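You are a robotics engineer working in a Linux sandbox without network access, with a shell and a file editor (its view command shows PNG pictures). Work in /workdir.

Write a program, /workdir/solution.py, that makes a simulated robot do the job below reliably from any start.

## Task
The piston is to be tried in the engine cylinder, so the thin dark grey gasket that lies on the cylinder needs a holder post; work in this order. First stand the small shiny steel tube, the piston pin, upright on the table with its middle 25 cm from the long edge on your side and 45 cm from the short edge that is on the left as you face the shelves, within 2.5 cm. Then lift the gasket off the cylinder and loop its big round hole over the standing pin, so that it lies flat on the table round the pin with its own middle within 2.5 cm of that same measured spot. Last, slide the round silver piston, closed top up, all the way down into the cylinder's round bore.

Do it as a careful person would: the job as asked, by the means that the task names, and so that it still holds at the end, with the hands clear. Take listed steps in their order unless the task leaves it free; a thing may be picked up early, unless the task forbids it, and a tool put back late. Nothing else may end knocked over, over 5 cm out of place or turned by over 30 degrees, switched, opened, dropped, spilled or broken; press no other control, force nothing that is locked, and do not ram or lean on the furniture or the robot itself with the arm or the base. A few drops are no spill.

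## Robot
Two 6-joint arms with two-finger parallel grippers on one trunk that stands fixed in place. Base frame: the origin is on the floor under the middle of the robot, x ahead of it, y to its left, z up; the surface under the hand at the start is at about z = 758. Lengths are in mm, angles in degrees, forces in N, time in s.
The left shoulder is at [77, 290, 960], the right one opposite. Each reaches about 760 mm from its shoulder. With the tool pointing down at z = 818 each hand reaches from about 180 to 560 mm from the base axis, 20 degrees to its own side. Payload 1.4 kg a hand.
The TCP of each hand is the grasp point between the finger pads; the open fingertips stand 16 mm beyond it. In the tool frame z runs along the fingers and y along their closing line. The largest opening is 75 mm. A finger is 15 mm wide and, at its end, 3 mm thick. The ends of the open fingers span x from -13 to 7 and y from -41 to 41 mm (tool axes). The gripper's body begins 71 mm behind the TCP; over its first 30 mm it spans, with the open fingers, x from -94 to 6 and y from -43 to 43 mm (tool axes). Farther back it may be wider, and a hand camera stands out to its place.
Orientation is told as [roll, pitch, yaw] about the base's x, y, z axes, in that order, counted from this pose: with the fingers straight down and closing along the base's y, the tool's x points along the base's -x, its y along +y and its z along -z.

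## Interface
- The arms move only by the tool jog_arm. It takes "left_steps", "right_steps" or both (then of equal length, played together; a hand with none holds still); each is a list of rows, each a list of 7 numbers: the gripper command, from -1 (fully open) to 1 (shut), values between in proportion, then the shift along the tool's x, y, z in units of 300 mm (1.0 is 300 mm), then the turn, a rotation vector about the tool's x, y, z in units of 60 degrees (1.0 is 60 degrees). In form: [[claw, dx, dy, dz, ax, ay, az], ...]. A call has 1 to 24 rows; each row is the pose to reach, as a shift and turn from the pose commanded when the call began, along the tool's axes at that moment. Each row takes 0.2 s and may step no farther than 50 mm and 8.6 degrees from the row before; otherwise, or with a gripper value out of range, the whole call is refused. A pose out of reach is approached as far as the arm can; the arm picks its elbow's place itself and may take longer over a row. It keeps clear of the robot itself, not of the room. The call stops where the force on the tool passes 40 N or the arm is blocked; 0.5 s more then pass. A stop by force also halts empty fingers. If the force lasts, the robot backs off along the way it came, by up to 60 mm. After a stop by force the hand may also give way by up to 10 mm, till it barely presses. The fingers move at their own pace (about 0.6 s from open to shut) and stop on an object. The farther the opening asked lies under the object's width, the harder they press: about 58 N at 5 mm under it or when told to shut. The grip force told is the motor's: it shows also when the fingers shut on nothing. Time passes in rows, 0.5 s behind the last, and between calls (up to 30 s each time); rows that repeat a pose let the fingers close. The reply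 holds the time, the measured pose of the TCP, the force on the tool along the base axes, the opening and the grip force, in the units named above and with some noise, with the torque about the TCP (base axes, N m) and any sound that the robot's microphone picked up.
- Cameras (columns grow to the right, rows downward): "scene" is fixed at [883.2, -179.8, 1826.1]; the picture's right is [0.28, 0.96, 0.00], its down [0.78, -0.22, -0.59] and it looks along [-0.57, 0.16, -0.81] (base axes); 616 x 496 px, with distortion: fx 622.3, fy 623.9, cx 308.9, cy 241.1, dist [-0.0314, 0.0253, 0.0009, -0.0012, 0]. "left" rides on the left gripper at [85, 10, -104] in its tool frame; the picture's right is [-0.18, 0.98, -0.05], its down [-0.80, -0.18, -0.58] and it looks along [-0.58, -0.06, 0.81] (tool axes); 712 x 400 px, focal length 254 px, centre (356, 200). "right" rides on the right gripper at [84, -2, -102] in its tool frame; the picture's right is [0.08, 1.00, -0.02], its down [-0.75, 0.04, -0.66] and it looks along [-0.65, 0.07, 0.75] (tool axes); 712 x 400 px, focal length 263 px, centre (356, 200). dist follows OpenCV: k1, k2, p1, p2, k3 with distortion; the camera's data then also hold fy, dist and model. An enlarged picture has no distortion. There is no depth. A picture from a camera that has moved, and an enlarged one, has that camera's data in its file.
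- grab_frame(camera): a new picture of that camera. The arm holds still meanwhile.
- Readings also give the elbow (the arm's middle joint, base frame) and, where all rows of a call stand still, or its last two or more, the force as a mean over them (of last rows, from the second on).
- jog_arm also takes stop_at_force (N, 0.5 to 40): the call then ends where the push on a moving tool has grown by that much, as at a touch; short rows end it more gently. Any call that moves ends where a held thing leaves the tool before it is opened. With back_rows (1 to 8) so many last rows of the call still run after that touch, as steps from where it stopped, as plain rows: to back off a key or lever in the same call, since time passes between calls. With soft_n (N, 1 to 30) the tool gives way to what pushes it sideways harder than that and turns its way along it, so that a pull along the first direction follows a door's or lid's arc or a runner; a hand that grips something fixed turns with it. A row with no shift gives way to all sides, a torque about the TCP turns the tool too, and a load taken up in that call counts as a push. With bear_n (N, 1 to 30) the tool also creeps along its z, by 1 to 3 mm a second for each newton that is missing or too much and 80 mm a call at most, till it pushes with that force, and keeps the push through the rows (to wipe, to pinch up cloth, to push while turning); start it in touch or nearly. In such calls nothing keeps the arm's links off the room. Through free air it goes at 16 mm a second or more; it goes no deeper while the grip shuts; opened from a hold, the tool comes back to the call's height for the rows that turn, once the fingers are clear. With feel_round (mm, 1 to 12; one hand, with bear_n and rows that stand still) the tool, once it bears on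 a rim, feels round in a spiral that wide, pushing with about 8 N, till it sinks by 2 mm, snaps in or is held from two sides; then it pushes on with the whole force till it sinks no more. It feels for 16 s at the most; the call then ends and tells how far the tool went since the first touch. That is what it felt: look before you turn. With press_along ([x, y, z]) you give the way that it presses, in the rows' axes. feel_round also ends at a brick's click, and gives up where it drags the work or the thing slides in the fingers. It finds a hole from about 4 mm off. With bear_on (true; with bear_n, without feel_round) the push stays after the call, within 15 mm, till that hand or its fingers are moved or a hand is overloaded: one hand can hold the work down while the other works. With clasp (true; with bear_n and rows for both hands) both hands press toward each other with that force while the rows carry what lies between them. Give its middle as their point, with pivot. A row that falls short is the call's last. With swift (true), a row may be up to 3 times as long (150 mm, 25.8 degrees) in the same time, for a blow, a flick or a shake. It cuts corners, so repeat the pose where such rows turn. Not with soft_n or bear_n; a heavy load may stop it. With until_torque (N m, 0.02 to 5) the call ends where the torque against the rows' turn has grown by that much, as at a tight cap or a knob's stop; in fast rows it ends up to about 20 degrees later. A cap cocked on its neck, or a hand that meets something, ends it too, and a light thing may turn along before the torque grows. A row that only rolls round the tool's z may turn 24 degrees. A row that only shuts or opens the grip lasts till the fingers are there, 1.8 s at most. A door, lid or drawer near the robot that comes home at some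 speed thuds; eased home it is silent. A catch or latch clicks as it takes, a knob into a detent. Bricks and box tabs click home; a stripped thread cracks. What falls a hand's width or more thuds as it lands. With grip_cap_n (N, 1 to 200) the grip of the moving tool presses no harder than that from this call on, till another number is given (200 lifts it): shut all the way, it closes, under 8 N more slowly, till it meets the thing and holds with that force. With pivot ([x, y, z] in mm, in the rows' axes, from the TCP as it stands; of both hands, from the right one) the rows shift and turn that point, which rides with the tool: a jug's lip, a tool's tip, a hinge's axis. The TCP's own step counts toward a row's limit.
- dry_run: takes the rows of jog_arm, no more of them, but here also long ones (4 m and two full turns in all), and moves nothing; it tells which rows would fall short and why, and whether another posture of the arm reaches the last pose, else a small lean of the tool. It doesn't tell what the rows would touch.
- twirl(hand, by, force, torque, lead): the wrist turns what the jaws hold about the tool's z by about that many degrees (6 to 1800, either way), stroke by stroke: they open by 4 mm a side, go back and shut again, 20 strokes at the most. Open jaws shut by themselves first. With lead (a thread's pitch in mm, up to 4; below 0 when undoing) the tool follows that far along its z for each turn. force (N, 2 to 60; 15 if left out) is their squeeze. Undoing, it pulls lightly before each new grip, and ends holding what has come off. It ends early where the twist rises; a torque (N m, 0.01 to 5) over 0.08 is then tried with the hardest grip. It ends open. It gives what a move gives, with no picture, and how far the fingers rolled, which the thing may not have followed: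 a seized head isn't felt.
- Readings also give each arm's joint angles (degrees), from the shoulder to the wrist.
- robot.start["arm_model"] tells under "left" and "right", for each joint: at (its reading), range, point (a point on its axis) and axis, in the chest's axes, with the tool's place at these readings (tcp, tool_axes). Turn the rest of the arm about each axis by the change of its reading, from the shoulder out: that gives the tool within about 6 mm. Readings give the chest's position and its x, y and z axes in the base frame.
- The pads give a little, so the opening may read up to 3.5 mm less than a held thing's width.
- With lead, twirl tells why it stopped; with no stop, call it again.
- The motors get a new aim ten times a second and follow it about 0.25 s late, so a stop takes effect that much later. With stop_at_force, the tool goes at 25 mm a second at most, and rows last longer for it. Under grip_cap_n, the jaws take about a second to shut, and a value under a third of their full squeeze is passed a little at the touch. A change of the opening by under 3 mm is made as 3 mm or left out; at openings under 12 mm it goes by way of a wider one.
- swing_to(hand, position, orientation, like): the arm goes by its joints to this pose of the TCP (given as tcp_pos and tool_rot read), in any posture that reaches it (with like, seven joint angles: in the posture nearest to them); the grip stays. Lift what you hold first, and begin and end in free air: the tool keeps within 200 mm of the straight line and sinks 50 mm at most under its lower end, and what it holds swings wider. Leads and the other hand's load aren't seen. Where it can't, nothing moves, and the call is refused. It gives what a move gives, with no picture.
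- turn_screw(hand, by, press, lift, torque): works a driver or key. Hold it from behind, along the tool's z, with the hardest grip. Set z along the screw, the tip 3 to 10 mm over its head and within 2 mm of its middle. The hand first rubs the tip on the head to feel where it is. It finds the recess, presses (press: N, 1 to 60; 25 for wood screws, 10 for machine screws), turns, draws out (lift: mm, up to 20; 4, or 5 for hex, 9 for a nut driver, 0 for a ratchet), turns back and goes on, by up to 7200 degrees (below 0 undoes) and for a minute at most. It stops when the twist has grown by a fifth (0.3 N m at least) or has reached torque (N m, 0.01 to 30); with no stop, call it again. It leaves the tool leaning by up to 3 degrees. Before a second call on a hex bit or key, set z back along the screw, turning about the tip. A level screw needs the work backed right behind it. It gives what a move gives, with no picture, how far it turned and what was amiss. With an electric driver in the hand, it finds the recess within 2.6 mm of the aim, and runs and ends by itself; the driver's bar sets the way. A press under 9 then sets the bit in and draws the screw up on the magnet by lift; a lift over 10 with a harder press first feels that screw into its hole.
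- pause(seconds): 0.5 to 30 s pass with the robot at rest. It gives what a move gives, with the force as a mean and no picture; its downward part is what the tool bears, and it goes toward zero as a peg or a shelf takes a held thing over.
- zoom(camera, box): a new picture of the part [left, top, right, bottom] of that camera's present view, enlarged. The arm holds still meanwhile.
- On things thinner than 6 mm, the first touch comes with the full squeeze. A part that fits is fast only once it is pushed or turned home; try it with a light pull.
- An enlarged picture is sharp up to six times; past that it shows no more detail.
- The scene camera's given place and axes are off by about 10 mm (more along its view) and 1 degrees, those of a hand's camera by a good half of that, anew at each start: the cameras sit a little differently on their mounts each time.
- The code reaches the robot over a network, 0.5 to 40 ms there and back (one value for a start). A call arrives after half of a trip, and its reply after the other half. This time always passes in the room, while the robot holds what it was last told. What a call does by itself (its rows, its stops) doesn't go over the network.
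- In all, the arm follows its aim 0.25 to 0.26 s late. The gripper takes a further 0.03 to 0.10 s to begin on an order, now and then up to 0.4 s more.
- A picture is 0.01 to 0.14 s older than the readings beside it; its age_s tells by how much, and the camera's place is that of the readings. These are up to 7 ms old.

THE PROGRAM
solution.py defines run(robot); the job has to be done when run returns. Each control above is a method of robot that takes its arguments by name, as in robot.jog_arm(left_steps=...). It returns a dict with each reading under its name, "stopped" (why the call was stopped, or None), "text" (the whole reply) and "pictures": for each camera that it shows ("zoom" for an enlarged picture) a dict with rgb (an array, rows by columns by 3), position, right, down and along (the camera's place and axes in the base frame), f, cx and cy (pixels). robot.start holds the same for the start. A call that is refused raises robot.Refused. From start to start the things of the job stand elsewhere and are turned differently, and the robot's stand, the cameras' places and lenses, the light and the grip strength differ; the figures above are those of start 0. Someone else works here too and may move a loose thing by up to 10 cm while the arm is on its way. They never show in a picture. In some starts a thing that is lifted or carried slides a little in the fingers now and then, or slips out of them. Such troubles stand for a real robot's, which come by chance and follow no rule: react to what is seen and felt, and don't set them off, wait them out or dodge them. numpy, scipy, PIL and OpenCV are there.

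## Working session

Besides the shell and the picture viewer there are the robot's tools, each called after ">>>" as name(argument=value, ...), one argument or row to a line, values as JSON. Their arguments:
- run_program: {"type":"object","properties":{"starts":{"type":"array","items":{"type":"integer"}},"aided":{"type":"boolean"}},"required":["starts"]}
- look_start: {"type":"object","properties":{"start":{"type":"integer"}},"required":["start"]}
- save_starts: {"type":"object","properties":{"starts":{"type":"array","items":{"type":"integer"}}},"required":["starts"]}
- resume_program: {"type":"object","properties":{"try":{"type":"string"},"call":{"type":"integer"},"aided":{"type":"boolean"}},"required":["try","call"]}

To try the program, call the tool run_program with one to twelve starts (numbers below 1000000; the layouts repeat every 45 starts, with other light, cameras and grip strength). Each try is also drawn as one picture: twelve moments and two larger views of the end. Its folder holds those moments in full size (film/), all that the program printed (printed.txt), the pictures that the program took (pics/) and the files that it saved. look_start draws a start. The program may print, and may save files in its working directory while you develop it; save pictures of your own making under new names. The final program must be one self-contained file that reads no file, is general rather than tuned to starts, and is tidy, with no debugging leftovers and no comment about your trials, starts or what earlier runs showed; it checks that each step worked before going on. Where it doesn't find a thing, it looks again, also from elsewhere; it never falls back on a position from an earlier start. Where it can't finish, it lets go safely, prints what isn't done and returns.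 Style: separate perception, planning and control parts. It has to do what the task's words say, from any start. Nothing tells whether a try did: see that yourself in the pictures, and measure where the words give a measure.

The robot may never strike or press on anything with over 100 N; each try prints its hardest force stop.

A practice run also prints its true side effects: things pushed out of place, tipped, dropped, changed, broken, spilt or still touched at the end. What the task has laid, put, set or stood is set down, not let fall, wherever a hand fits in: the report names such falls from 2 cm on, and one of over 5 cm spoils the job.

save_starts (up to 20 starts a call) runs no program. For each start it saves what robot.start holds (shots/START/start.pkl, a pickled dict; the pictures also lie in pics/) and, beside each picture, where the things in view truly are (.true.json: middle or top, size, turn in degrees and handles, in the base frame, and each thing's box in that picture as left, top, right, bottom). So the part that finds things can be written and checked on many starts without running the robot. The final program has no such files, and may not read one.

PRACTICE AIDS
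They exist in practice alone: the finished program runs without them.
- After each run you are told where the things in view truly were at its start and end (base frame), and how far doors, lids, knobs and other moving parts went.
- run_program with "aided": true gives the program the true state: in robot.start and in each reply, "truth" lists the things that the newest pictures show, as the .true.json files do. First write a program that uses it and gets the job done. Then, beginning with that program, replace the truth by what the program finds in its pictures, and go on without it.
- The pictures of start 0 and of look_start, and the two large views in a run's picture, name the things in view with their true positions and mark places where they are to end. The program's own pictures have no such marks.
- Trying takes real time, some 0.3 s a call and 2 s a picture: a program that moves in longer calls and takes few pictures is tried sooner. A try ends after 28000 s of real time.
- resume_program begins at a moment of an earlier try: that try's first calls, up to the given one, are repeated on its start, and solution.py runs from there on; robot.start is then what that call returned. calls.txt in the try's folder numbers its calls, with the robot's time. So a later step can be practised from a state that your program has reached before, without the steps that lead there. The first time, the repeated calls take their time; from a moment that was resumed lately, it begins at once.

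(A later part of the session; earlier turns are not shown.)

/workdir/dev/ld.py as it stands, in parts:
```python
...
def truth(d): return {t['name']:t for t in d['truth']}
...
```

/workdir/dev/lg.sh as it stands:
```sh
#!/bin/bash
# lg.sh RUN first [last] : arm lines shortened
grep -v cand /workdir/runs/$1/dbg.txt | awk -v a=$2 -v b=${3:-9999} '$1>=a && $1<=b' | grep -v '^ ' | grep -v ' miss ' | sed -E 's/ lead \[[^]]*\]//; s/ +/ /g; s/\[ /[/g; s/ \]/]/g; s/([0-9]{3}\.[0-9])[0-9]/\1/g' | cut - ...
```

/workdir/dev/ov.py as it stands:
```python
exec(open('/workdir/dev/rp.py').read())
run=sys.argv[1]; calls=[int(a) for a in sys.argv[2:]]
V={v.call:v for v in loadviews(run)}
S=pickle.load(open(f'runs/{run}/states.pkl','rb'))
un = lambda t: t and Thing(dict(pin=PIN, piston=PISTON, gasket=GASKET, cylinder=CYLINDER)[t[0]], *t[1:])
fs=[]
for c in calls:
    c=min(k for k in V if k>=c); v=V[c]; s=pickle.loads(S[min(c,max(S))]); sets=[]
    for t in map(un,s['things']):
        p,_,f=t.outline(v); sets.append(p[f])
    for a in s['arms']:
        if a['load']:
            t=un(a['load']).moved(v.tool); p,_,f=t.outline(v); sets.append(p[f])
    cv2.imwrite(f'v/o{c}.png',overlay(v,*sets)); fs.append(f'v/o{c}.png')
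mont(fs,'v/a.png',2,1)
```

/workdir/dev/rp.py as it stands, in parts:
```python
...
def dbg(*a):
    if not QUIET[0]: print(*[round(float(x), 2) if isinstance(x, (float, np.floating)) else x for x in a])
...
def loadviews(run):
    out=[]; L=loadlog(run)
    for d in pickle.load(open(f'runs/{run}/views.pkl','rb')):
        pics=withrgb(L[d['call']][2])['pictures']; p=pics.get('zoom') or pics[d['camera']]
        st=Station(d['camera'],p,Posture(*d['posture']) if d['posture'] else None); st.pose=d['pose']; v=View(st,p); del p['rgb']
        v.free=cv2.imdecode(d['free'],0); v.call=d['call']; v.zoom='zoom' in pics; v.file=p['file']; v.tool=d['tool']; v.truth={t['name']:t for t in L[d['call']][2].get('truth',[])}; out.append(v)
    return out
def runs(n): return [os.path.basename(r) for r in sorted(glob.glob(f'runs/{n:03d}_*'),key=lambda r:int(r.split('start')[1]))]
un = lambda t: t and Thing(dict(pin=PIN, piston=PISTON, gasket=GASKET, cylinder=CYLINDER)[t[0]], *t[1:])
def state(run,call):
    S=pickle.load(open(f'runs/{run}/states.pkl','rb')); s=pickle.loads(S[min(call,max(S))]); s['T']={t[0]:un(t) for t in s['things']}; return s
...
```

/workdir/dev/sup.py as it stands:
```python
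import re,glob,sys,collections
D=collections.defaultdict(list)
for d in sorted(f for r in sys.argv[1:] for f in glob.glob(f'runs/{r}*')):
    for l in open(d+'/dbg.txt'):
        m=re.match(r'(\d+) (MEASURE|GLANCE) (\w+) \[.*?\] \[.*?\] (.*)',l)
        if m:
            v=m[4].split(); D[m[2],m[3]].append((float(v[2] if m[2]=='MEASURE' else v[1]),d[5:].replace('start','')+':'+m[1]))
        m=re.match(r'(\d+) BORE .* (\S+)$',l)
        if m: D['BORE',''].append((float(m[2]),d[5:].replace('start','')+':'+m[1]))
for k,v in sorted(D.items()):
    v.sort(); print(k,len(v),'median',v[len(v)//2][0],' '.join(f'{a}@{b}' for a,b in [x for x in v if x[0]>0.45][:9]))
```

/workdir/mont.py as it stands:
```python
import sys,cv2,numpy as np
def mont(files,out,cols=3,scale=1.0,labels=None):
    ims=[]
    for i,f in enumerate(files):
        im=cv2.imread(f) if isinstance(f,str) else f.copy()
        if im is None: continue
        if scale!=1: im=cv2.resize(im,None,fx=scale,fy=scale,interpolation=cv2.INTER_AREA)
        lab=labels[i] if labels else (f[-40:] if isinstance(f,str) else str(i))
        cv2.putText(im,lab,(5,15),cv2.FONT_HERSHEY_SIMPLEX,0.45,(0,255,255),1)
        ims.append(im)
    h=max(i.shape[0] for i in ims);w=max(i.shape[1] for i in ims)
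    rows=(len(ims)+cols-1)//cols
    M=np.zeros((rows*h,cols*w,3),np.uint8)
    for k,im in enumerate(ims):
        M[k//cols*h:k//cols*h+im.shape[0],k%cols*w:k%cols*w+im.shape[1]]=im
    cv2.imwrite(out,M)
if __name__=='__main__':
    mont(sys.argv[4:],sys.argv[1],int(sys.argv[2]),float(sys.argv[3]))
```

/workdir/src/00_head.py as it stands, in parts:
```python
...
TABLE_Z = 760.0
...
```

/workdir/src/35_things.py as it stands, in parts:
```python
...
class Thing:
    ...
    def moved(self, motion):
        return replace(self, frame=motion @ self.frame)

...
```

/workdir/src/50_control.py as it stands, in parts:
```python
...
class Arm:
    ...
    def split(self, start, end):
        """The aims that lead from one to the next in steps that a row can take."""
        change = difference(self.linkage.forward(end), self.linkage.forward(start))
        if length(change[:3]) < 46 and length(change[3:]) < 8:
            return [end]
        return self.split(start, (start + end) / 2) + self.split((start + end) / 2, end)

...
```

>>> run_program(
  starts=[109,110,111,112,113,114,115,116,117,118,119,152],
  aided=true,
)

```text
start 109: the program ran to its end; ended at 421 s after 203 calls; force stops 0; side effects: none; picture: runs/053_start109/film.png
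truly, at the start (base frame, mm): wrist pin middle [536.0, 105.0, 777.0], turned 0.0 degrees; folding table top top [679.0, -257.0, 755.0], turned -90.0 degrees; steel head gasket middle [544.0, -31.0, 822.0], turned -90.0 degrees; piston middle [252.0, 3.0, 774.0], turned 25.0 degrees; engine cylinder middle [543.0, -18.0, 789.0], turned -90.0 degrees; short socket middle [593.0, -383.0, 769.0], turned -127.0 degrees
truly, at the end (base frame, mm): wrist pin middle [473.0, 201.0, 777.0], turned 10.0 degrees; folding table top top [679.0, -257.0, 755.0], turned -90.0 degrees; steel head gasket middle [473.0, 197.0, 756.0], turned -102.0 degrees; piston middle [542.0, -14.0, 774.0], turned 71.0 degrees; small torque wrench setting grip middle [572.0, -644.0, 772.0], turned to 0.0 degrees (shut 0.0, open 270.0); short socket middle [593.0, -383.0, 769.0], turned -127.0 degrees
truly, parts that move: small torque wrench setting grip turns from 0 (shut) to 270 (open) degrees: 0 at the start, 0 to 0 on the way, 0 at the end
The job is done.

start 110: the program ran to its end; ended at 422 s after 194 calls; force stops 0; side effects: none; picture: runs/053_start110/film.png
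truly, at the start (base frame, mm): wrist pin middle [461.0, 62.0, 785.0], turned -99.0 degrees; folding table top top [696.0, -204.0, 762.0], turned -84.0 degrees; steel head gasket middle [488.0, -53.0, 831.0], turned -84.0 degrees; piston middle [313.0, -93.0, 782.0], turned -135.0 degrees; engine cylinder middle [487.0, -42.0, 796.0], turned -84.0 degrees; head nut middle [685.0, 166.0, 766.0], turned -37.0 degrees
truly, at the end (base frame, mm): wrist pin middle [442.0, 232.0, 785.0], turned -81.0 degrees; folding table top top [696.0, -204.0, 762.0], turned -84.0 degrees; steel head gasket middle [441.0, 237.0, 763.0], turned 95.0 degrees; piston middle [481.0, -35.0, 782.0], turned -37.0 degrees; cylinder bore top [481.0, -35.0, 763.0], turned -96.0 degrees; cylinder stud middle [560.0, 579.0, 766.0], turned -81.0 degrees; cylinder stud middle [556.0, 618.0, 766.0], turned -85.0 degrees; cylinder stud middle [564.0, 598.0, 766.0], turned -83.0 degrees; cylinder stud middle [560.0, 638.0, 766.0], turned -87.0 degrees
truly, parts that move: small torque wrench setting grip turns from 0 (shut) to 270 (open) degrees: 0 at the start, 0 to 0 on the way, 0 at the end
The job is done.

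start 111: the program ran to its end; ended at 415 s after 195 calls; force stops 0; side effects: none; picture: runs/053_start111/film.png
truly, at the start (base frame, mm): wrist pin middle [326.0, 125.0, 780.0], turned 162.0 degrees; folding table top top [635.0, -251.0, 757.0], turned -85.0 degrees; steel head gasket middle [374.0, -102.0, 824.0], turned -85.0 degrees; piston middle [230.0, -26.0, 776.0], turned -120.0 degrees; cylinder bore top [373.0, -87.0, 757.0], turned -97.0 degrees; engine cylinder middle [373.0, -91.0, 790.0], turned -85.0 degrees; head nut middle [590.0, 131.0, 761.0], turned -155.0 degrees; spark plug middle [586.0, 379.0, 836.0], turned -27.0 degrees; head nut middle [618.0, 86.0, 761.0], turned -33.0 degrees; cylinder head middle [601.0, 371.0, 792.0], turned -27.0 degrees; head nut middle [659.0, 108.0, 761.0], turned 153.0 degrees
truly, at the end (base frame, mm): 
The job is done.

start 112: the program ran to its end; ended at 565 s after 274 calls; force stops 0; side effects: none; picture: runs/053_start112/film.png
truly, at the start (base frame, mm): wrist pin middle [699.0, 123.0, 789.0], turned 2.0 degrees; folding table top top [616.0, -312.0, 765.0], turned -91.0 degrees; steel head gasket middle [523.0, -140.0, 836.0], turned -91.0 degrees; piston middle [413.0, -18.0, 785.0], turned 18.0 degrees; cylinder bore top [524.0, -125.0, 766.0], turned -103.0 degrees; engine cylinder middle [524.0, -128.0, 800.0], turned -91.0 degrees; cylinder stud middle [576.0, 481.0, 769.0], turned -88.0 degrees; cylinder stud middle [577.0, 519.0, 769.0], turned -92.0 degrees; cylinder stud middle [583.0, 500.0, 769.0], turned -90.0 degrees; cylinder stud middle [584.0, 540.0, 769.0], turned -94.0 degrees
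truly, at the end (base frame, mm): wrist pin middle [420.0, 150.0, 789.0], turned -5.0 degrees; folding table top top [616.0, -312.0, 765.0], turned -91.0 degrees; steel head gasket middle [425.0, 150.0, 766.0], turned -18.0 degrees; piston middle [523.0, -126.0, 785.0], turned 110.0 degrees; cylinder bore top [523.0, -126.0, 766.0], turned -109.0 degrees; steel rule middle [526.0, -485.0, 766.0], turned 172.0 degrees; short socket middle [561.0, -445.0, 779.0], turned -134.0 degrees; small torque wrench setting grip middle [499.0, -696.0, 782.0], turned to 0.0 degrees (shut 0.0, open 270.0); can lid middle [653.0, -437.0, 948.0], turned -16.0 degrees; small ratchet middle [601.0, -535.0, 775.0], turned -162.0 degrees
truly, parts that move: small torque wrench setting grip turns from 0 (shut) to 270 (open) degrees: 0 at the start, 0 to 0 on the way, 0 at the end
Setback: the right arm stopped (stopped in row 5 (right hand): the held thing left the tool; the commanded pose is now the measured one).
The job is done.

start 113: the program ran to its end; ended at 702 s after 335 calls; force stops 0; side effects: none; picture: runs/053_start113/film.png
truly, at the start (base frame, mm): wrist pin middle [706.0, 200.0, 786.0], turned 12.0 degrees; folding table top top [699.0, -176.0, 763.0], turned -84.0 degrees; steel head gasket middle [518.0, -25.0, 831.0], turned -84.0 degrees; piston middle [392.0, 121.0, 782.0], turned 16.0 degrees; engine cylinder middle [517.0, -12.0, 797.0], turned -84.0 degrees
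truly, at the end (base frame, mm): wrist pin middle [450.0, 258.0, 786.0], turned 14.0 degrees; folding table top top [699.0, -176.0, 763.0], turned -84.0 degrees; steel head gasket middle [451.0, 262.0, 764.0], turned 38.0 degrees; piston middle [516.0, -5.0, 782.0], turned 36.0 degrees
Setback: the left arm stopped (stopped in row 6 (left hand): the held thing left the tool; the commanded pose is now the measured one).
The job is done.

start 114: the program ran to its end; ended at 433 s after 210 calls; force stops 0; side effects: none; picture: runs/053_start114/film.png
truly, at the start (base frame, mm): wrist pin middle [556.0, -6.0, 779.0], turned -77.0 degrees; folding table top top [744.0, -298.0, 756.0], turned -84.0 degrees; steel head gasket middle [627.0, -140.0, 827.0], turned -84.0 degrees; piston middle [308.0, -152.0, 776.0], turned -110.0 degrees; engine cylinder middle [626.0, -128.0, 791.0], turned -84.0 degrees
truly, at the end (base frame, mm): wrist pin middle [493.0, 136.0, 779.0], turned -66.0 degrees; folding table top top [744.0, -298.0, 756.0], turned -84.0 degrees; steel head gasket middle [496.0, 134.0, 756.0], turned -70.0 degrees; piston middle [621.0, -121.0, 776.0], turned -149.0 degrees
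truly, parts that move: small torque wrench setting grip turns from 0 (shut) to 270 (open) degrees: 0 at the start, 0 to 0 on the way, 0 at the end
The job is done.

start 115: the program ran to its end; ended at 420 s after 204 calls; force stops 0; side effects: none; picture: runs/053_start115/film.png
truly, at the start (base frame, mm): wrist pin middle [455.0, 119.0, 781.0], turned -2.0 degrees; folding table top top [657.0, -219.0, 757.0], turned -86.0 degrees; steel head gasket middle [509.0, -17.0, 832.0], turned -86.0 degrees; piston middle [297.0, -134.0, 778.0], turned 21.0 degrees; engine cylinder middle [508.0, -6.0, 794.0], turned -86.0 degrees; head nut middle [746.0, 160.0, 761.0], turned -73.0 degrees
truly, at the end (base frame, mm): wrist pin middle [418.0, 223.0, 781.0], turned 12.0 degrees; folding table top top [657.0, -219.0, 757.0], turned -86.0 degrees; steel head gasket middle [422.0, 226.0, 758.0], turned 33.0 degrees; piston middle [504.0, -2.0, 778.0], turned 45.0 degrees; cylinder stud middle [548.0, 568.0, 761.0], turned -83.0 degrees; cylinder stud middle [546.0, 605.0, 761.0], turned -87.0 degrees; cylinder stud middle [553.0, 587.0, 761.0], turned -85.0 degrees; cylinder stud middle [551.0, 625.0, 761.0], turned -89.0 degrees; small torque wrench setting grip middle [575.0, -613.0, 774.0], turned to 0.0 degrees (shut 0.0, open 270.0)
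truly, parts that move: small torque wrench setting grip turns from 0 (shut) to 270 (open) degrees: 0 at the start, 0 to 0 on the way, 0 at the end
The job is done.

start 116: the program ran to its end; ended at 577 s after 267 calls; force stops 0; side effects: none; picture: runs/053_start116/film.png
truly, at the start (base frame, mm): wrist pin middle [626.0, 92.0, 788.0], turned -61.0 degrees; folding table top top [681.0, -197.0, 767.0], turned -85.0 degrees; steel head gasket middle [575.0, -36.0, 842.0], turned -85.0 degrees; piston middle [311.0, -20.0, 788.0], turned -41.0 degrees; engine cylinder middle [574.0, -25.0, 804.0], turned -85.0 degrees; short socket middle [641.0, -320.0, 781.0], turned -112.0 degrees
truly, at the end (base frame, mm): wrist pin middle [438.0, 242.0, 788.0], turned -30.0 degrees; folding table top top [681.0, -197.0, 767.0], turned -85.0 degrees; steel head gasket middle [436.0, 238.0, 767.0], turned -98.0 degrees; piston middle [582.0, -24.0, 788.0], turned -131.0 degrees; cylinder stud middle [555.0, 586.0, 771.0], turned -82.0 degrees; cylinder stud middle [560.0, 606.0, 771.0], turned -84.0 degrees; cylinder stud middle [552.0, 626.0, 771.0], turned -86.0 degrees; cylinder stud middle [556.0, 646.0, 771.0], turned -88.0 degrees
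truly, parts that move: small torque wrench setting grip turns from 0 (shut) to 270 (open) degrees: 0 at the start, 0 to 0 on the way, 0 at the end
Setback: the cylinder is not where it was.
The job is done.

start 117: the program ran to its end; ended at 410 s after 196 calls; force stops 0; side effects: none; picture: runs/053_start117/film.png
truly, at the start (base frame, mm): wrist pin middle [433.0, 129.0, 777.0], turned 147.0 degrees; folding table top top [824.0, -5.0, 756.0], turned -48.0 degrees; steel head gasket middle [523.0, -49.0, 824.0], turned -48.0 degrees; piston middle [481.0, -225.0, 775.0], turned 34.0 degrees; head nut middle [573.0, 241.0, 760.0], turned 36.0 degrees; engine cylinder middle [515.0, -40.0, 790.0], turned -48.0 degrees; spark plug middle [405.0, 464.0, 830.0], turned -19.0 degrees; head nut middle [634.0, 174.0, 760.0], turned -60.0 degrees; cylinder head middle [420.0, 458.0, 789.0], turned -19.0 degrees; head nut middle [610.0, 303.0, 760.0], turned 18.0 degrees; head nut middle [690.0, 257.0, 760.0], turned -98.0 degrees; nut dish middle [664.0, 410.0, 777.0], turned -87.0 degrees
truly, at the end (base frame, mm): wrist pin middle [361.0, 194.0, 777.0], turned 153.0 degrees; folding table top top [824.0, -5.0, 756.0], turned -48.0 degrees; steel head gasket middle [361.0, 198.0, 757.0], turned 70.0 degrees; piston middle [513.0, -34.0, 775.0], turned 54.0 degrees; spark plug middle [405.0, 464.0, 830.0], turned -19.0 degrees; cylinder stud middle [248.0, 542.0, 760.0], turned -45.0 degrees; cylinder stud middle [239.0, 560.0, 760.0], turned -47.0 degrees; cylinder stud middle [222.0, 571.0, 760.0], turned -49.0 degrees; cylinder stud middle [214.0, 588.0, 760.0], turned -51.0 degrees; cylinder head middle [420.0, 458.0, 789.0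], turned -19.0 degrees; lube dish middle [477.0, 731.0, 778.0], turned -88.0 degrees
The job is done.

start 118: the program ran to its end; ended at 443 s after 205 calls; force stops 0; side effects: none; picture: runs/053_start118/film.png
truly, at the start (base frame, mm): wrist pin middle [488.0, 178.0, 778.0], turned 137.0 degrees; folding table top top [624.0, -207.0, 755.0], turned -85.0 degrees; steel head gasket middle [357.0, -60.0, 823.0], turned -85.0 degrees; piston middle [240.0, -85.0, 774.0], turned -178.0 degrees; engine cylinder middle [356.0, -48.0, 789.0], turned -85.0 degrees; head nut middle [561.0, 148.0, 759.0], turned -42.0 degrees; head nut middle [614.0, 116.0, 759.0], turned 53.0 degrees; spark plug middle [592.0, 424.0, 835.0], turned -13.0 degrees; head nut middle [642.0, 128.0, 759.0], turned -62.0 degrees; cylinder head middle [608.0, 419.0, 791.0], turned -13.0 degrees; head nut middle [668.0, 74.0, 759.0], turned -40.0 degrees; nut dish middle [720.0, 203.0, 776.0], turned -70.0 degrees
truly, at the end (base frame, mm): wrist pin middle [377.0, 231.0, 778.0], turned 141.0 degrees; folding table top top [624.0, -207.0, 755.0], turned -85.0 degrees; steel head gasket middle [375.0, 227.0, 756.0], turned -101.0 degrees; piston middle [356.0, -40.0, 774.0], turned -167.0 degrees; cylinder bore top [356.0, -41.0, 755.0], turned -101.0 degrees; cylinder stud middle [499.0, 577.0, 759.0], turned -82.0 degrees; cylinder stud middle [503.0, 597.0, 759.0], turned -84.0 degrees; cylinder stud middle [496.0, 616.0, 759.0], turned -86.0 degrees; cylinder stud middle [500.0, 635.0, 759.0], turned -88.0 degrees; small torque wrench setting grip middle [549.0, -602.0, 772.0], turned to 0.0 degrees (shut 0.0, open 270.0); cylinder head middle [608.0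, 419.0, 791.0], turned -13.0 degrees; steel rule middle [587.0, -394.0, 756.0], turned -173.0 degrees
truly, parts that move: small torque wrench setting grip turns from 0 (shut) to 270 (open) degrees: 0 at the start, 0 to 0 on the way, 0 at the end
The job is done.

start 119: the program ran to its end; ended at 439 s after 211 calls; force stops 0; side effects: none; picture: runs/053_start119/film.png
truly, at the start (base frame, mm): wrist pin middle [736.0, 45.0, 774.0], turned -173.0 degrees; folding table top top [646.0, -376.0, 752.0], turned -95.0 degrees; steel head gasket middle [602.0, -201.0, 820.0], turned -95.0 degrees; piston middle [429.0, -69.0, 771.0], turned -116.0 degrees; cylinder bore top [604.0, -187.0, 753.0], turned -107.0 degrees; engine cylinder middle [603.0, -190.0, 786.0], turned -95.0 degrees; short socket middle [589.0, -479.0, 766.0], turned -71.0 degrees; can lid middle [675.0, -503.0, 935.0], turned -20.0 degrees; cylinder stud middle [654.0, 419.0, 756.0], turned -92.0 degrees; parts cleaner can middle [675.0, -503.0, 842.0], turned -20.0 degrees; cylinder stud middle [657.0, 458.0, 756.0], turned -96.0 degrees; cylinder stud middle [661.0, 436.0, 756.0], turned -94.0 degrees; cylinder stud middle [665.0, 476.0, 756.0], turned -98.0 degrees
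truly, at the end (base frame, mm): wrist pin middle [479.0, 96.0, 774.0], turned -173.0 degrees; folding table top top [646.0, -376.0, 752.0], turned -95.0 degrees; steel head gasket middle [482.0, 94.0, 753.0], turned -51.0 degrees; piston middle [602.0, -187.0, 771.0], turned -133.0 degrees; cylinder bore top [602.0, -187.0, 753.0], turned -105.0 degrees; short socket middle [589.0, -479.0, 766.0], turned -71.0 degrees; steel rule middle [569.0, -576.0, 753.0], turned -162.0 degrees
truly, parts that move: small torque wrench setting grip turns from 0 (shut) to 270 (open) degrees: 0 at the start, 0 to 0 on the way, 0 at the end
The job is done.

start 152: the program ran to its end; ended at 422 s after 202 calls; force stops 0; side effects: none; picture: runs/053_start152/film.png
truly, at the start (base frame, mm): 
truly, at the end (base frame, mm): 
The job is done.
```

```bash
cd /workdir && python3 dev/res.py 53; python3 dev/sup.py 53; grep -v '^[0-9]*    ' runs/053_start116/dbg.txt | cut -c1-220 | sed -n 1,200p | tail -70
```

```text
053_start109 203 pin [-3. -1.] 0 gasket [ 1. -1.] 0 piston [  0.   3. -15.] cyl [-1.  1.] 1.0 dips 1 plans nggs setb 0
053_start110 194 pin [-5. -2.] 0 gasket [-10.  -3.] 0 piston [  0.   4. -14.] cyl [-6.  3.] 0.0 dips 1 plans nggs setb 0
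053_start111 195 pin [-4. -2.] 0 gasket [-1. -5.] 0 piston [  0.   3. -14.] cyl [-1.  1.] 0.0 dips 1 plans nggs setb 0
053_start112 274 pin [-4.  1.] 0 gasket [-4.  6.] 0 piston [  0.   3. -15.] cyl [-1. -1.] -6.0 dips 1 plans nggsss setb 1
053_start113 335 pin [-3.  3.] 0 gasket [-7.  4.] 0 piston [  0.   4. -15.] cyl [-1.  3.] -2.0 dips 3 plans nggsss setb 1
053_start114 210 pin [-3.  1.] 0 gasket [-1.  4.] 0 piston [ -1.   3. -15.] cyl [-4.  4.] -4.0 dips 1 plans nggs setb 0
053_start115 204 pin [-3. -3.] 0 gasket [-5.  2.] 0 piston [ -1.   3. -16.] cyl [-3.  1.] 3.0 dips 1 plans nggs setb 0
053_start116 267 pin [-4.  1.] 0 gasket [ 0. -1.] 0 piston [  0.   3. -16.] cyl [ 8. -2.] 0.0 dips 1 plans nggss setb 1
053_start117 196 pin [-3. -6.] 0 gasket [-6. -3.] 0 piston [ -2.   3. -15.] cyl [0. 3.] -5.0 dips 1 plans nggs setb 0
053_start118 205 pin [-3. -3.] 0 gasket [ 1. -5.] 0 piston [  0.   4. -15.] cyl [0. 4.] -4.0 dips 1 plans nggs setb 0
053_start119 211 pin [-1. -3.] 0 gasket [1. 1.] 0 piston [  1.   3. -15.] cyl [-2.  0.] 2.0 dips 1 plans nggs setb 0
053_start152 202 pin [-6. -3.] 0 gasket [-6.  6.] 0 piston [-212.  -23.  -15.] cyl [0. 0.] 0.0 dips 1 plans nggs setb 0
0 TRUTH {'st pin': ([626.0, 92.0, 788.0], -61.0, 0), 'gasket': ([575.0, -36.0, 842.0], -85.0, 0), 'piston': ([311.0, -20.0, 788.0], -41.0, 0), 'linder': ([574.0, -25.0, 804.0], -85.0, 0)}
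0 fingers [-3.78  1.13  7.04 -0.12  0.02  0.04] [1.]
0 fingers [-3.06  6.97 -1.42 -0.    0.15  0.12] [1.]
43 table -85.5 516.67 625.0
52 MEASURE pin [625.51  91.94 802.84] [ 0.42 -0.1  -2.63] 0.01 1.06 0.97 0.95 tilted 0.89 0.95
52 UNDONE ['stand the pin on the spot']
52 PLAN pin left room 1.0 lean 35.0 swing -20.0 0.0
55 GLANCE pin [624.2   93.11 804.28] [-1.31  1.17  1.44] 0.04 1.0
72 TRUTH {'st pin': ([438.0, 242.0, 788.0], -30.0, 0)}
76 MEASURE pin [437.21 242.79 803.89] [ 3.76 -0.29  1.05] 31.55 1.06 0.94 0.9 tilted 0.78 0.94
84 MEASURE gasket [573.37 -21.35 835.95] [0.54 0.83 0.09] -85.58 0.96 0.93 0.88 tilted 0.15 0.92
84 UNDONE ['loop the gasket over the pin']
84 SLIDE 180 [-3.48 44.99 -0.  ]
84 PLAN gasket right room 1.0 lean 35.0 swing 0.0 -3.91
87 GLANCE gasket [574.18 -21.82 837.12] [ 0.82 -0.47  1.18] -85.43 0.89
96 TRUTH {'gasket': ([573.0, 8.0, 842.0], -84.0, 0)}
96 SLID [(array([-3.1 , 46.58,  0.83]), np.float64(0.8977777777777778))]
96 SLIDE 180 [-1.86 -1.2  -0.  ]
96 PLAN gasket left room 1.0 lean 30.0 swing 34.54 -1.66
102 GLANCE gasket [571.25  23.44 835.99] [ 0.16 -1.32 -1.97] -84.06 0.92
108 TRUTH {'gasket': ([574.0, 8.0, 858.0], -84.0, 0)}
108 HOLD gasket [ 0.88 -0.4   0.87] 0.36 0.88 tilted [-1.   -0.21  1.1 ] [-0.32 -0.15] 0.75
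110 TRUTH {'gasket': ([434.0, 237.0, 836.0], -99.0, 0)}
110 HOLD gasket [-0.27 -0.36  0.  ] -0.04 0.96 tilted [-0.22 -0.39 -0.  ] [-0.05 -0.06] 0.97
121 TRUTH {'gasket': ([436.0, 238.0, 767.0], -98.0, 0)}
125 MEASURE pin [437.32 243.04 803.85] [0.11 0.25 1.01] 31.55 1.06 0.95 0.84 tilted 0.83 0.94
131 MEASURE gasket [438.03 254.4  761.05] [ 1.04  0.57 -0.11] -98.58 0.96 0.94 0.78 tilted 0.2 0.93
139 MEASURE piston [310.97 -19.6  801.19] [ 1.38  1.23 -1.  ] 49.04 1.13 0.99 0.93 tilted 0.33 0.99
139 UNDONE ['slide the piston into the bore']
145 MEASURE cylinder [574.6  -18.52 834.2 ] [ 0.42  3.3  -0.51] -85.09 1.13 0.95 0.94 tilted 0.51 0.95
145 PLAN piston left room 1.0 lean 38.0 swing 0.0 0.0
151 GLANCE piston [311.53 -19.75 800.84] [ 0.57 -0.15 -0.35] 48.7 0.81
159 TRUTH {'piston': ([310.0, -19.0, 788.0], -41.0, 0)}
159 HOLD piston [-1.02  3.34  5.68] 4.09 0.41 tilted [ 9.52 -1.29 10.31] [15.49 -8.08] 0.77
171 TRUTH {'piston': ([555.0, -11.0, 879.0], -1.0, 56), 'linder': ([584.0, -24.0, 804.0], -83.0, 0)}
171 HOLD piston [-1.24 -1.54 -3.45] 3.83 0.49 tilted [  4.27  -4.35 -12.78] [ 17.31 -15.47] 0.67
172 GLANCE cylinder [584.37 -20.48 835.32] [ 9.77 -1.96  1.13] -82.8 0.5
172 SETBACK the cylinder is not where it was
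174 TRUTH {'piston': ([320.0, -5.0, 813.0], -100.0, 32)}
174 HOLD piston [ 0.37 -0.45  0.3 ] -0.01 0.52 tilted [ -6.95 -10.11  -0.63] [ -1.45 -11.6 ] 0.78
182 TRUTH {'piston': ([337.0, 25.0, 788.0], -94.0, 0)}
186 MEASURE pin [437.31 244.87 803.59] [-0.01  1.83  0.75] 31.56 1.06 0.94 0.81 tilted 0.63 0.93
192 MEASURE gasket [438.06 255.17 760.44] [ 0.03  0.76 -0.72] -98.41 0.96 0.95 0.78 tilted 0.34 0.92
200 MEASURE piston [323.54 -25.11 841.91] [11.3   8.08 -1.57] 36.31 1.13 0.09 0.06 tilted 11.5 0.09
209 MEASURE piston [337.48  25.81 800.95] [-0.3  -0.29 -1.24] -94.11 1.13 0.96 0.94 tilted 0.6 0.96
209 UNDONE ['slide the piston into the bore']
218 MEASURE cylinder [584.78 -16.74 833.42] [10.17  1.77 -1.28] -82.58 1.13 0.95 0.86 tilted 0.58 0.94
218 PLAN piston right room 1.0 lean 35.0 swing 20.0 0.0
221 GLANCE piston [336.89  28.68 801.31] [-0.59  2.87  0.36] -4.01 0.83
227 TRUTH {'piston': ([338.0, 26.0, 805.0], -95.0, 0)}
227 HOLD piston [-0.51  0.17 -0.94] -0.58 0.79 tilted [-0.52  0.18 -0.95] [ 0.06 -0.  ] 0.78
231 TRUTH {'piston': ([583.0, -17.0, 875.0], -128.0, 0)}
231 HOLD piston [ 0.01 -0.19  0.02] -0.55 0.81 tilted [-0.03 -0.23  0.03] [0.02 0.03] 0.8
232 GLANCE cylinder [586.79 -18.71 833.12] [ 2.01 -1.96 -0.3 ] -82.75 0.95
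235 ENTRY dip [-5.21  0.25 -0.24] 7.34 -138.21
236 ENTRY lean [ 4.22  0.66 -5.5 ] 4.29 -138.21
238 TRUTH {'piston': ([582.0, -23.0, 858.0], -129.0, 2), 'linder': ([582.0, -27.0, 804.0], -85.0, 0)}
238 HOLD piston [-0.2   0.24  0.13] 0.06 0.81 tilted [-0.13  0.32  0.08] [ 0.03 -0.02] 0.83
238 ENTRY roll [ 4.66 -0.57 -7.41] -2.38 -138.21
239 ENTRY wobble [  5.43  -1.17 -19.94] -1.25 -138.21
247 TRUTH {'piston': ([582.0, -24.0, 788.0], -131.0, 0)}
251 MEASURE pin [437.21 243.2  803.46] [-0.11 -1.68  0.63] 31.58 1.06 0.94 0.86 tilted 0.84 0.94
257 MEASURE gasket [437.98 254.4  760.5 ] [-0.08 -0.77 -0.65] -98.51 0.96 0.95 0.79 tilted 0.54 0.92
265 MEASURE cylinder [582.91 -20.82 833.5 ] [-3.87 -2.11 -1.21] -84.24 1.13 0.92 0.83 tilted 0.32 0.95
265 BORE [-1.23 -0.93  0.41] 0.84 0.84
265 UNDONE []
267 real 716.18 cpu 104.67
```

```bash
cd /workdir && dev/lg.sh 053_start116 145 183 | cut -c1-200; python3 dev/ov.py 053_start116 151 159 171 174
```

```text
145 MEASURE cylinder [574.6 -18.52 834.2] [0.42 3.3 -0.51] -85.09 1.13 0.95 0.94 tilted 0.51 0.95
145 PLAN piston left room 1.0 lean 38.0 swing 0.0 0.0
146 l 303.4 [230.5 480.6 1004.0] F [-1.5 -1.9 -2.6] w 74.6 0.1 
147 r 308.9 [269.7 -429.5 994.7] F [-3. 2.5 -4.6] w 0.0 42.9 
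148 r 310.6 [230.9 -480.8 1004.8] F [-1.2 4.2 -2.7] w 0.0 43.5 
149 l 316.0 [422. 237.3 892.1] F [-1.5 1.8 0.4] w 74.6 0.0 
150 l 320.4 [311.0 -17.81 824.8] F [0.4 0.5 2.7] w 74.6 0.0 
151 GLANCE piston [311.5 -19.75 800.8] [0.57 -0.15 -0.35] 48.7 0.81
152 l 322.3 [311.1 -18.29 810.0] F [0.4 -0.4 1.9] w 74.6 0.1 
153 l 323.2 [312.5 -20.5 811.4] F [1.1 -0.8 0.4] w 74.6 0.1 
154 l 324.1 [311.0 -20.49 810.9] F [0.7 0.8 0.1] w 74.6 0.1 
155 l 325.1 [311.0 -19.94 810.7] F [-0.5 0.3 0.8] w 74.6 0.1 
156 l 327.0 [311.6 -18.77 781.2] F [-0.2 0.6 1.9] w 74.6 0.1 
157 l 328.3 [311.8 -18.55 781.1] F [0.1 -0.1 1.2] w 69.8 56.0 
158 l 330.3 [316.9 -25.69 783.1] F [0.7 -0.8 -1.4] w 69.3 53.7 
159 TRUTH {'piston': ([310.0, -19.0, 788.0], -41.0, 0)}
159 HOLD piston [-1.02 3.34 5.68] 4.09 0.41 tilted [9.52 -1.29 10.31] [15.49 -8.08] 0.77
160 l 338.3 [564.7 -41.44 874.9] F [-7. 1.3 4.8] w 69.3 54.3 
161 l 340.6 [570.2 -44.31 875.2] F [-3.7 -1.5 6.1] w 69.4 53.8 
162 l 343.6 [580.3 -47.24 873.4] F [-6.8 -0.5 6.7] w 69.4 54.4 
163 l 346.5 [600.2 -8.23 862.5] F [-1.4 -1.8 5.8] w 69.4 54.0 
164 l 349.1 [596. -12.59 861.1] F [6.9 -4.1 4.9] w 69.4 54.4 
165 l 350.0 [582.8 -12.66 867.3] F [8. -3.9 0.5] w 69.4 53.6 
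166 l 350.9 [578.1 -11.1 871.8] F [3.6 -0.8 0.1] w 69.4 53.6 
167 l 352.0 [577.8 -20.45 874.3] F [-0.4 1.9 -1.6] w 69.3 54.7 
168 l 353.0 [577.4 -19.53 874.6] F [-0.4 0.9 -1.9] w 69.3 54.2 
169 l 353.9 [577.4 -19.77 874.7] F [-0.7 1. -2.4] w 69.3 54.1 
170 l 354.8 [577.4 -19.69 874.9] F [-1.9 0.3 -1.7] w 69.3 54.2 
171 TRUTH {'piston': ([555.0, -11.0, 879.0], -1.0, 56), 'linder': ([584.0, -24.0, 804.0], -83.0, 0)}
171 HOLD piston [-1.24 -1.54 -3.45] 3.83 0.49 tilted [4.27 -4.35 -12.78] [17.31 -15.47] 0.67
171 tongue 1 0.79 0.01 1.0
172 GLANCE cylinder [584.3 -20.48 835.3] [9.77 -1.96 1.13] -82.8 0.5
172 SETBACK the cylinder is not where it was
173 l 364.0 [316.4 -21.67 802.3] F [-6.1 5.9 21.2] w 69.3 54.2 
174 TRUTH {'piston': ([320.0, -5.0, 813.0], -100.0, 32)}
174 HOLD piston [0.37 -0.45 0.3] -0.01 0.52 tilted [-6.95 -10.11 -0.63] [-1.45 -11.6] 0.78
175 l 365.9 [311.1 -23.77 802.1] F [-7.5 5.1 23.1] w 69.3 54.0 
176 l 367.2 [312.3 -24.43 802.2] F [-1.9 5.7 22.6] w 69.3 54.0 
177 l 368.8 [315.4 -23.16 827.5] F [-1.7 0.3 3.5] w 69.3 54.0 
178 l 370.5 [315.8 -22.74 827.9] F [-0.1 -0.9 0.3] w 75.0 0.0 
179 l 372.9 [315.7 -22.32 876.6] F [-1.2 -0.7 -2.5] w 75.0 0.1 
180 l 378.3 [436.5 209.3 885.2] F [-6.2 0. -1.5] w 75.0 0.1 
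181 l 380.2 [454.0 250.8 889.5] F [-5.4 -0.4 -1.1] w 75.0 0.1 
182 TRUTH {'piston': ([337.0, 25.0, 788.0], -94.0, 0)}
```

View /workdir/v/a.png

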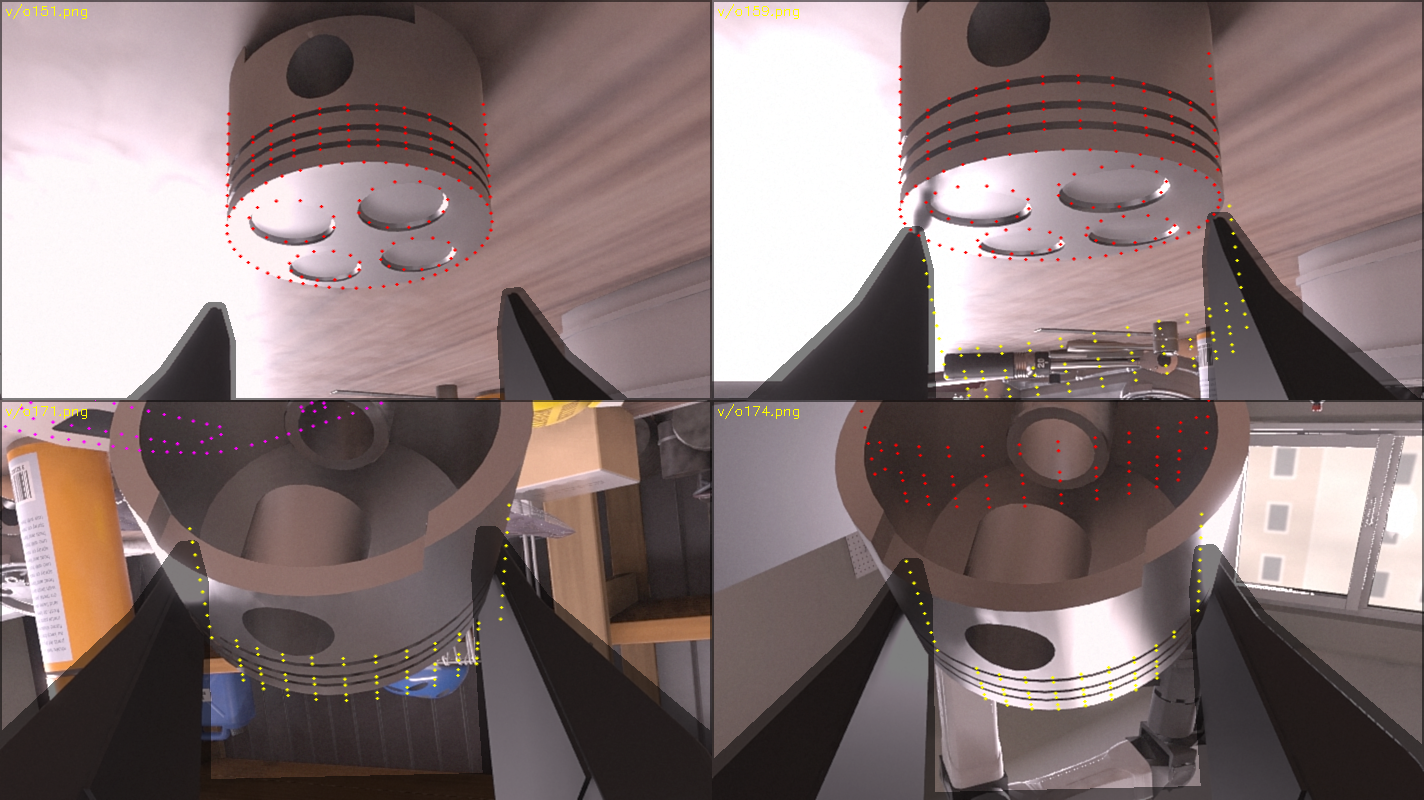

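```bash
cd /workdir && cat > dev/hset.py <<'EOF'
# collect piston holds with truth into a pickle
exec(open('/workdir/dev/rp.py').read())
out=[]
for n in sys.argv[1:]:
  for run in runs(int(n)):
    try:
        calls=[int(l.split()[0]) for l in open(f'runs/{run}/dbg.txt') if ' HOLD piston' in l]
        if not calls: continue
        VV=loadviews(run); V={v.call:v for v in VV}
    except Exception as e: print(run,e); continue
    tz=[v.truth['piston']['centre'][2] for v in VV if 'piston' in v.truth][0]
    for c in calls:
        s=state(run,c-1); v=V[c]
        if 'piston' not in v.truth: continue
        i=[i for i,a in enumerate(s['arms']) if a['load']][0]
        h0=un(s['arms'][i]['load']).moved(v.tool); l1=state(run,c)['arms'][i]['load']; h1=un(l1).moved(v.tool)
        t=v.truth['piston']; cen=np.array(t['centre'],float); cen[2]+=TABLE_Z+h0.height/2-tz
        out.append(dict(run=run,call=c,file=v.file,lens=v.lens,pose=v.station.pose,free=cv2.imencode('.png',v.free)[1],tool=v.tool,h0=s['arms'][i]['load'],h1=l1,cen=cen,tilt=t['tilt']))
        e=(h1.top+h1.foot)/2-cen; e0=(h0.top+h0.foot)/2-cen
        if abs(e[2])>3.5 or abs(h1.tilt-t['tilt'])>3 or abs(e0[2])>5 or abs(h0.tilt-t['tilt'])>5: print(run,c,'before',e0,'%.0f'%h0.tilt,'after',e,'%.0f'%h1.tilt,'true',t['tilt'],'sup %.2f'%h1.support)
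pickle.dump(out,open('dev/hset.pkl','wb')); print(len(out))
EOF
ls runs | cut -c1-3 | uniq -c | tail -22 | tr '\n' ' '; time python3 dev/hset.py 42 43 44 45 46 47 51 52 53
```

```text
      1 032       1 033      12 034       1 035      12 036      12 037       1 038       8 039      12 040       1 041       1 042       1 043       1 044       1 045       1 046      12 047       1 048       1 049       1 050       6 051      12 052      12 053 053_start116 159 before [ 6.54 -6.1  23.34] 2 after [10.38 -4.39 34.49] 16 true 0 sup 0.77
053_start116 171 before [22.91 -8.4  23.99] 2 after [20.84 -7.11 13.18] 25 true 56 sup 0.67
053_start116 174 before [ -3.16 -16.38  17.14] 1 after [ -9.57 -22.21  16.96] 12 true 32 sup 0.78
053_start119 170 before [-0.73 -4.5   5.07] 0 after [ 0.43 -4.41 -2.07] 2 true 1 sup 0.84
108
real	0m37.581s
user	0m35.605s
sys	0m0.984s
```

```bash
cd /workdir && for s in 112 113; do echo == $s; grep -E "HOLD piston|SETBACK|ENTRY|PLAN piston|left the tool|SOUND|'piston'" runs/053_start$s/dbg.txt | sed 's/  */ /g' | cut -c1-190 | tail -n +2 | head -42; done
```

```text
== 112
145 PLAN piston right room 1.0 lean -0.0 swing 0.0 105.0
155 HOLD piston [-0.04 0.22 0.03] 0.1 0.85 tilted [-0.08 0.2 0.09] [0.08 0.13] 0.85
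156 r 321.4 [417.43 -15.82 860.79] lead [-13.04 -7.55 15.85 -8.95 0.45 -99.19] F [0.2 0.2 0.2] w 0.0 38.4 stopped in row 5 (right hand): the held thing left the tool; the commanded pose is n
157 SETBACK the right arm stopped (stopped in row 5 (right hand): the held thing left the tool; the commanded pose is now the measured one)
188 PLAN piston right room 1.0 lean -0.0 swing 0.0 105.0
197 HOLD piston [-0.13 0.04 -0. ] 0.1 0.87 tilted [-0.09 0.04 -0.05] [ 0.03 -0.2 ] 0.84
200 HOLD piston [0.05 0.05 0.22] 0.34 0.89 tilted [-0.07 0.13 -0.01] [ 0.27 -0.28] 0.89
203 ENTRY dip [-4.02 -0.74 -3.97] 6.77 -158.84
204 ENTRY lean [ 2.92 -0.55 -4.15] 4.46 -158.84
206 HOLD piston [ 1.1 -1.71 -0.22] 2.18 0.86 tilted [ 1.14 -1.74 -0.13] [-0.02 0.14] 0.86
206 ENTRY roll [ 2.61 -0.14 -4.03] -1.79 -158.84
207 ENTRY wobble [ 3.56 0.92 -15.56] -0.8 -158.84
233 PLAN piston right room 1.0 lean 20.0 swing 0.0 0.0
== 113
152 PLAN piston left room 1.0 lean 25.0 swing 20.0 0.0
167 TRUTH {'piston': ([392.0, 121.0, 800.0], 16.0, 0)}
167 HOLD piston [ 0.38 0.25 -0.02] -0.09 0.81 tilted [ 0.46 0.24 -0.1 ] [ 0.03 -0.03] 0.8
168 l 339.6 [429.54 80.87 842.69] lead [ 2.98 30. -50.75 19.63 -4.93 -10.27] F [ 0.4 0.2 -1.4] w 0.0 44.4 stopped in row 6 (left hand): the held thing left the tool; the commanded pose is no
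169 SETBACK the left arm stopped (stopped in row 6 (left hand): the held thing left the tool; the commanded pose is now the measured one)
174 TRUTH {'piston': ([403.0, 56.0, 782.0], 48.0, 0)}
205 PLAN piston right room 1.0 lean 25.0 swing 0.0 -0.0
214 TRUTH {'piston': ([403.0, 55.0, 794.0], 48.0, 1)}
214 HOLD piston [ 0.15 -0.17 -0.83] -0.12 0.85 tilted [ 0.22 -0.1 -0.88] [-0.02 -0.06] 0.84
217 HOLD piston [0.03 0.22 0.01] 0.05 0.83 tilted [0.05 0.22 0. ] [-0.02 0.01] 0.83
222 ENTRY dip [-5.25 -0.34 -3.36] 7.19 124.46
223 ENTRY lean [ 3.01 0.18 -1.96] 5.42 124.46
225 HOLD piston [ 0.44 0.03 -0.02] 0.19 0.84 tilted [-0.96 -1.07 1.75] [-1.19 -0.82] 0.85
225 ENTRY roll [ 3.16 0.75 -1.99] -1.07 124.46
227 HOLD piston [ 0.02 0.05 -0.29] 0.3 0.84 tilted [ 1.18 0.95 -1.98] [1.29 0.84] 0.83
227 ENTRY wobble [ 1.92 0.97 -4.71] -0.08 124.46
229 HOLD piston [-0.18 0.05 0.41] -0.04 0.84 tilted [-0.06 0.12 0.35] [-0.08 -0.03] 0.85
229 ENTRY wobble [ 1.77 0.68 -5.35] 0.03 124.46
231 HOLD piston [-0.89 -0.61 1.58] -1.19 0.8 tilted [ 0.32 0.19 -0.31] [1.72 1.41] 0.83
231 ENTRY wobble [-0.84 1.19 -6.44] 1.04 124.46
239 HOLD piston [-0.89 -0.62 0.54] -0.35 0.82 tilted [-0.3 -0.2 0.36] [-0.46 -0.43] 0.85
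244 ENTRY dip [-4.66 0.57 -4.17] 7.02 124.44
245 ENTRY lean [ 3.45 0.39 -1.82] 5.51 124.44
247 HOLD piston [ 0.01 -0.05 -0.06] 0.01 0.83 tilted [ 0.1 -0.01 -0.09] [-0.08 -0. ] 0.84
247 ENTRY roll [ 3.24 0.26 -3.92] -1.03 124.44
248 ENTRY wobble [ 1.9 0.79 -5.59] -0.11 124.44
250 HOLD piston [-0.01 -0.37 0.09] -0.06 0.84 tilted [ 0.04 -0.33 0.07] [ 0. -0.07] 0.84
250 ENTRY wobble [ 1.32 0.86 -5.7 ] -0.07 124.44
252 HOLD piston [0.14 0.23 0.04] -0.1 0.86 tilted [0.14 0.21 0.04] [-0.05 0.08] 0.85
252 ENTRY wobble [ 1.85 0.61 -5.58] 0.02 124.44
254 HOLD piston [0.2 0.05 0.31] 4.35 0.84 tilted [0.19 0.06 0.12] [0.36 0.21] 0.86
254 ENTRY wobble [ 1.58 0.6 -5.34] -0.11 124.44
262 HOLD piston [ 0.07 0.18 -0.45] 0.11 0.85 tilted [ 0.08 0.19 -0.45] [-0.02 0.01] 0.84
267 ENTRY dip [-7.66 0.93 -4.2 ] 7.41 124.52
268 ENTRY lean [ 4.55 0.32 -3.16] 5.06 124.52
270 HOLD piston [-0.27 0.34 0.18] -0.01 0.84 tilted [-0.27 0.35 0.18] [-0. -0.] 0.84
270 ENTRY roll [ 5.17 0.5 -6.04] -1.36 124.52
271 ENTRY wobble [ 1.86 1.39 -10.45] -0.1 124.52
279 TRUTH {'piston': ([516.0, -5.0, 831.0], 34.0, 1), 'linder': ([516.0, -9.0, 797.0], -86.0, 0)}
297 PLAN piston right room 1.0 lean 30.0 swing 0.0 0.0
315 TRUTH {'piston': ([516.0, -5.0, 782.0], 36.0, 0)}
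```

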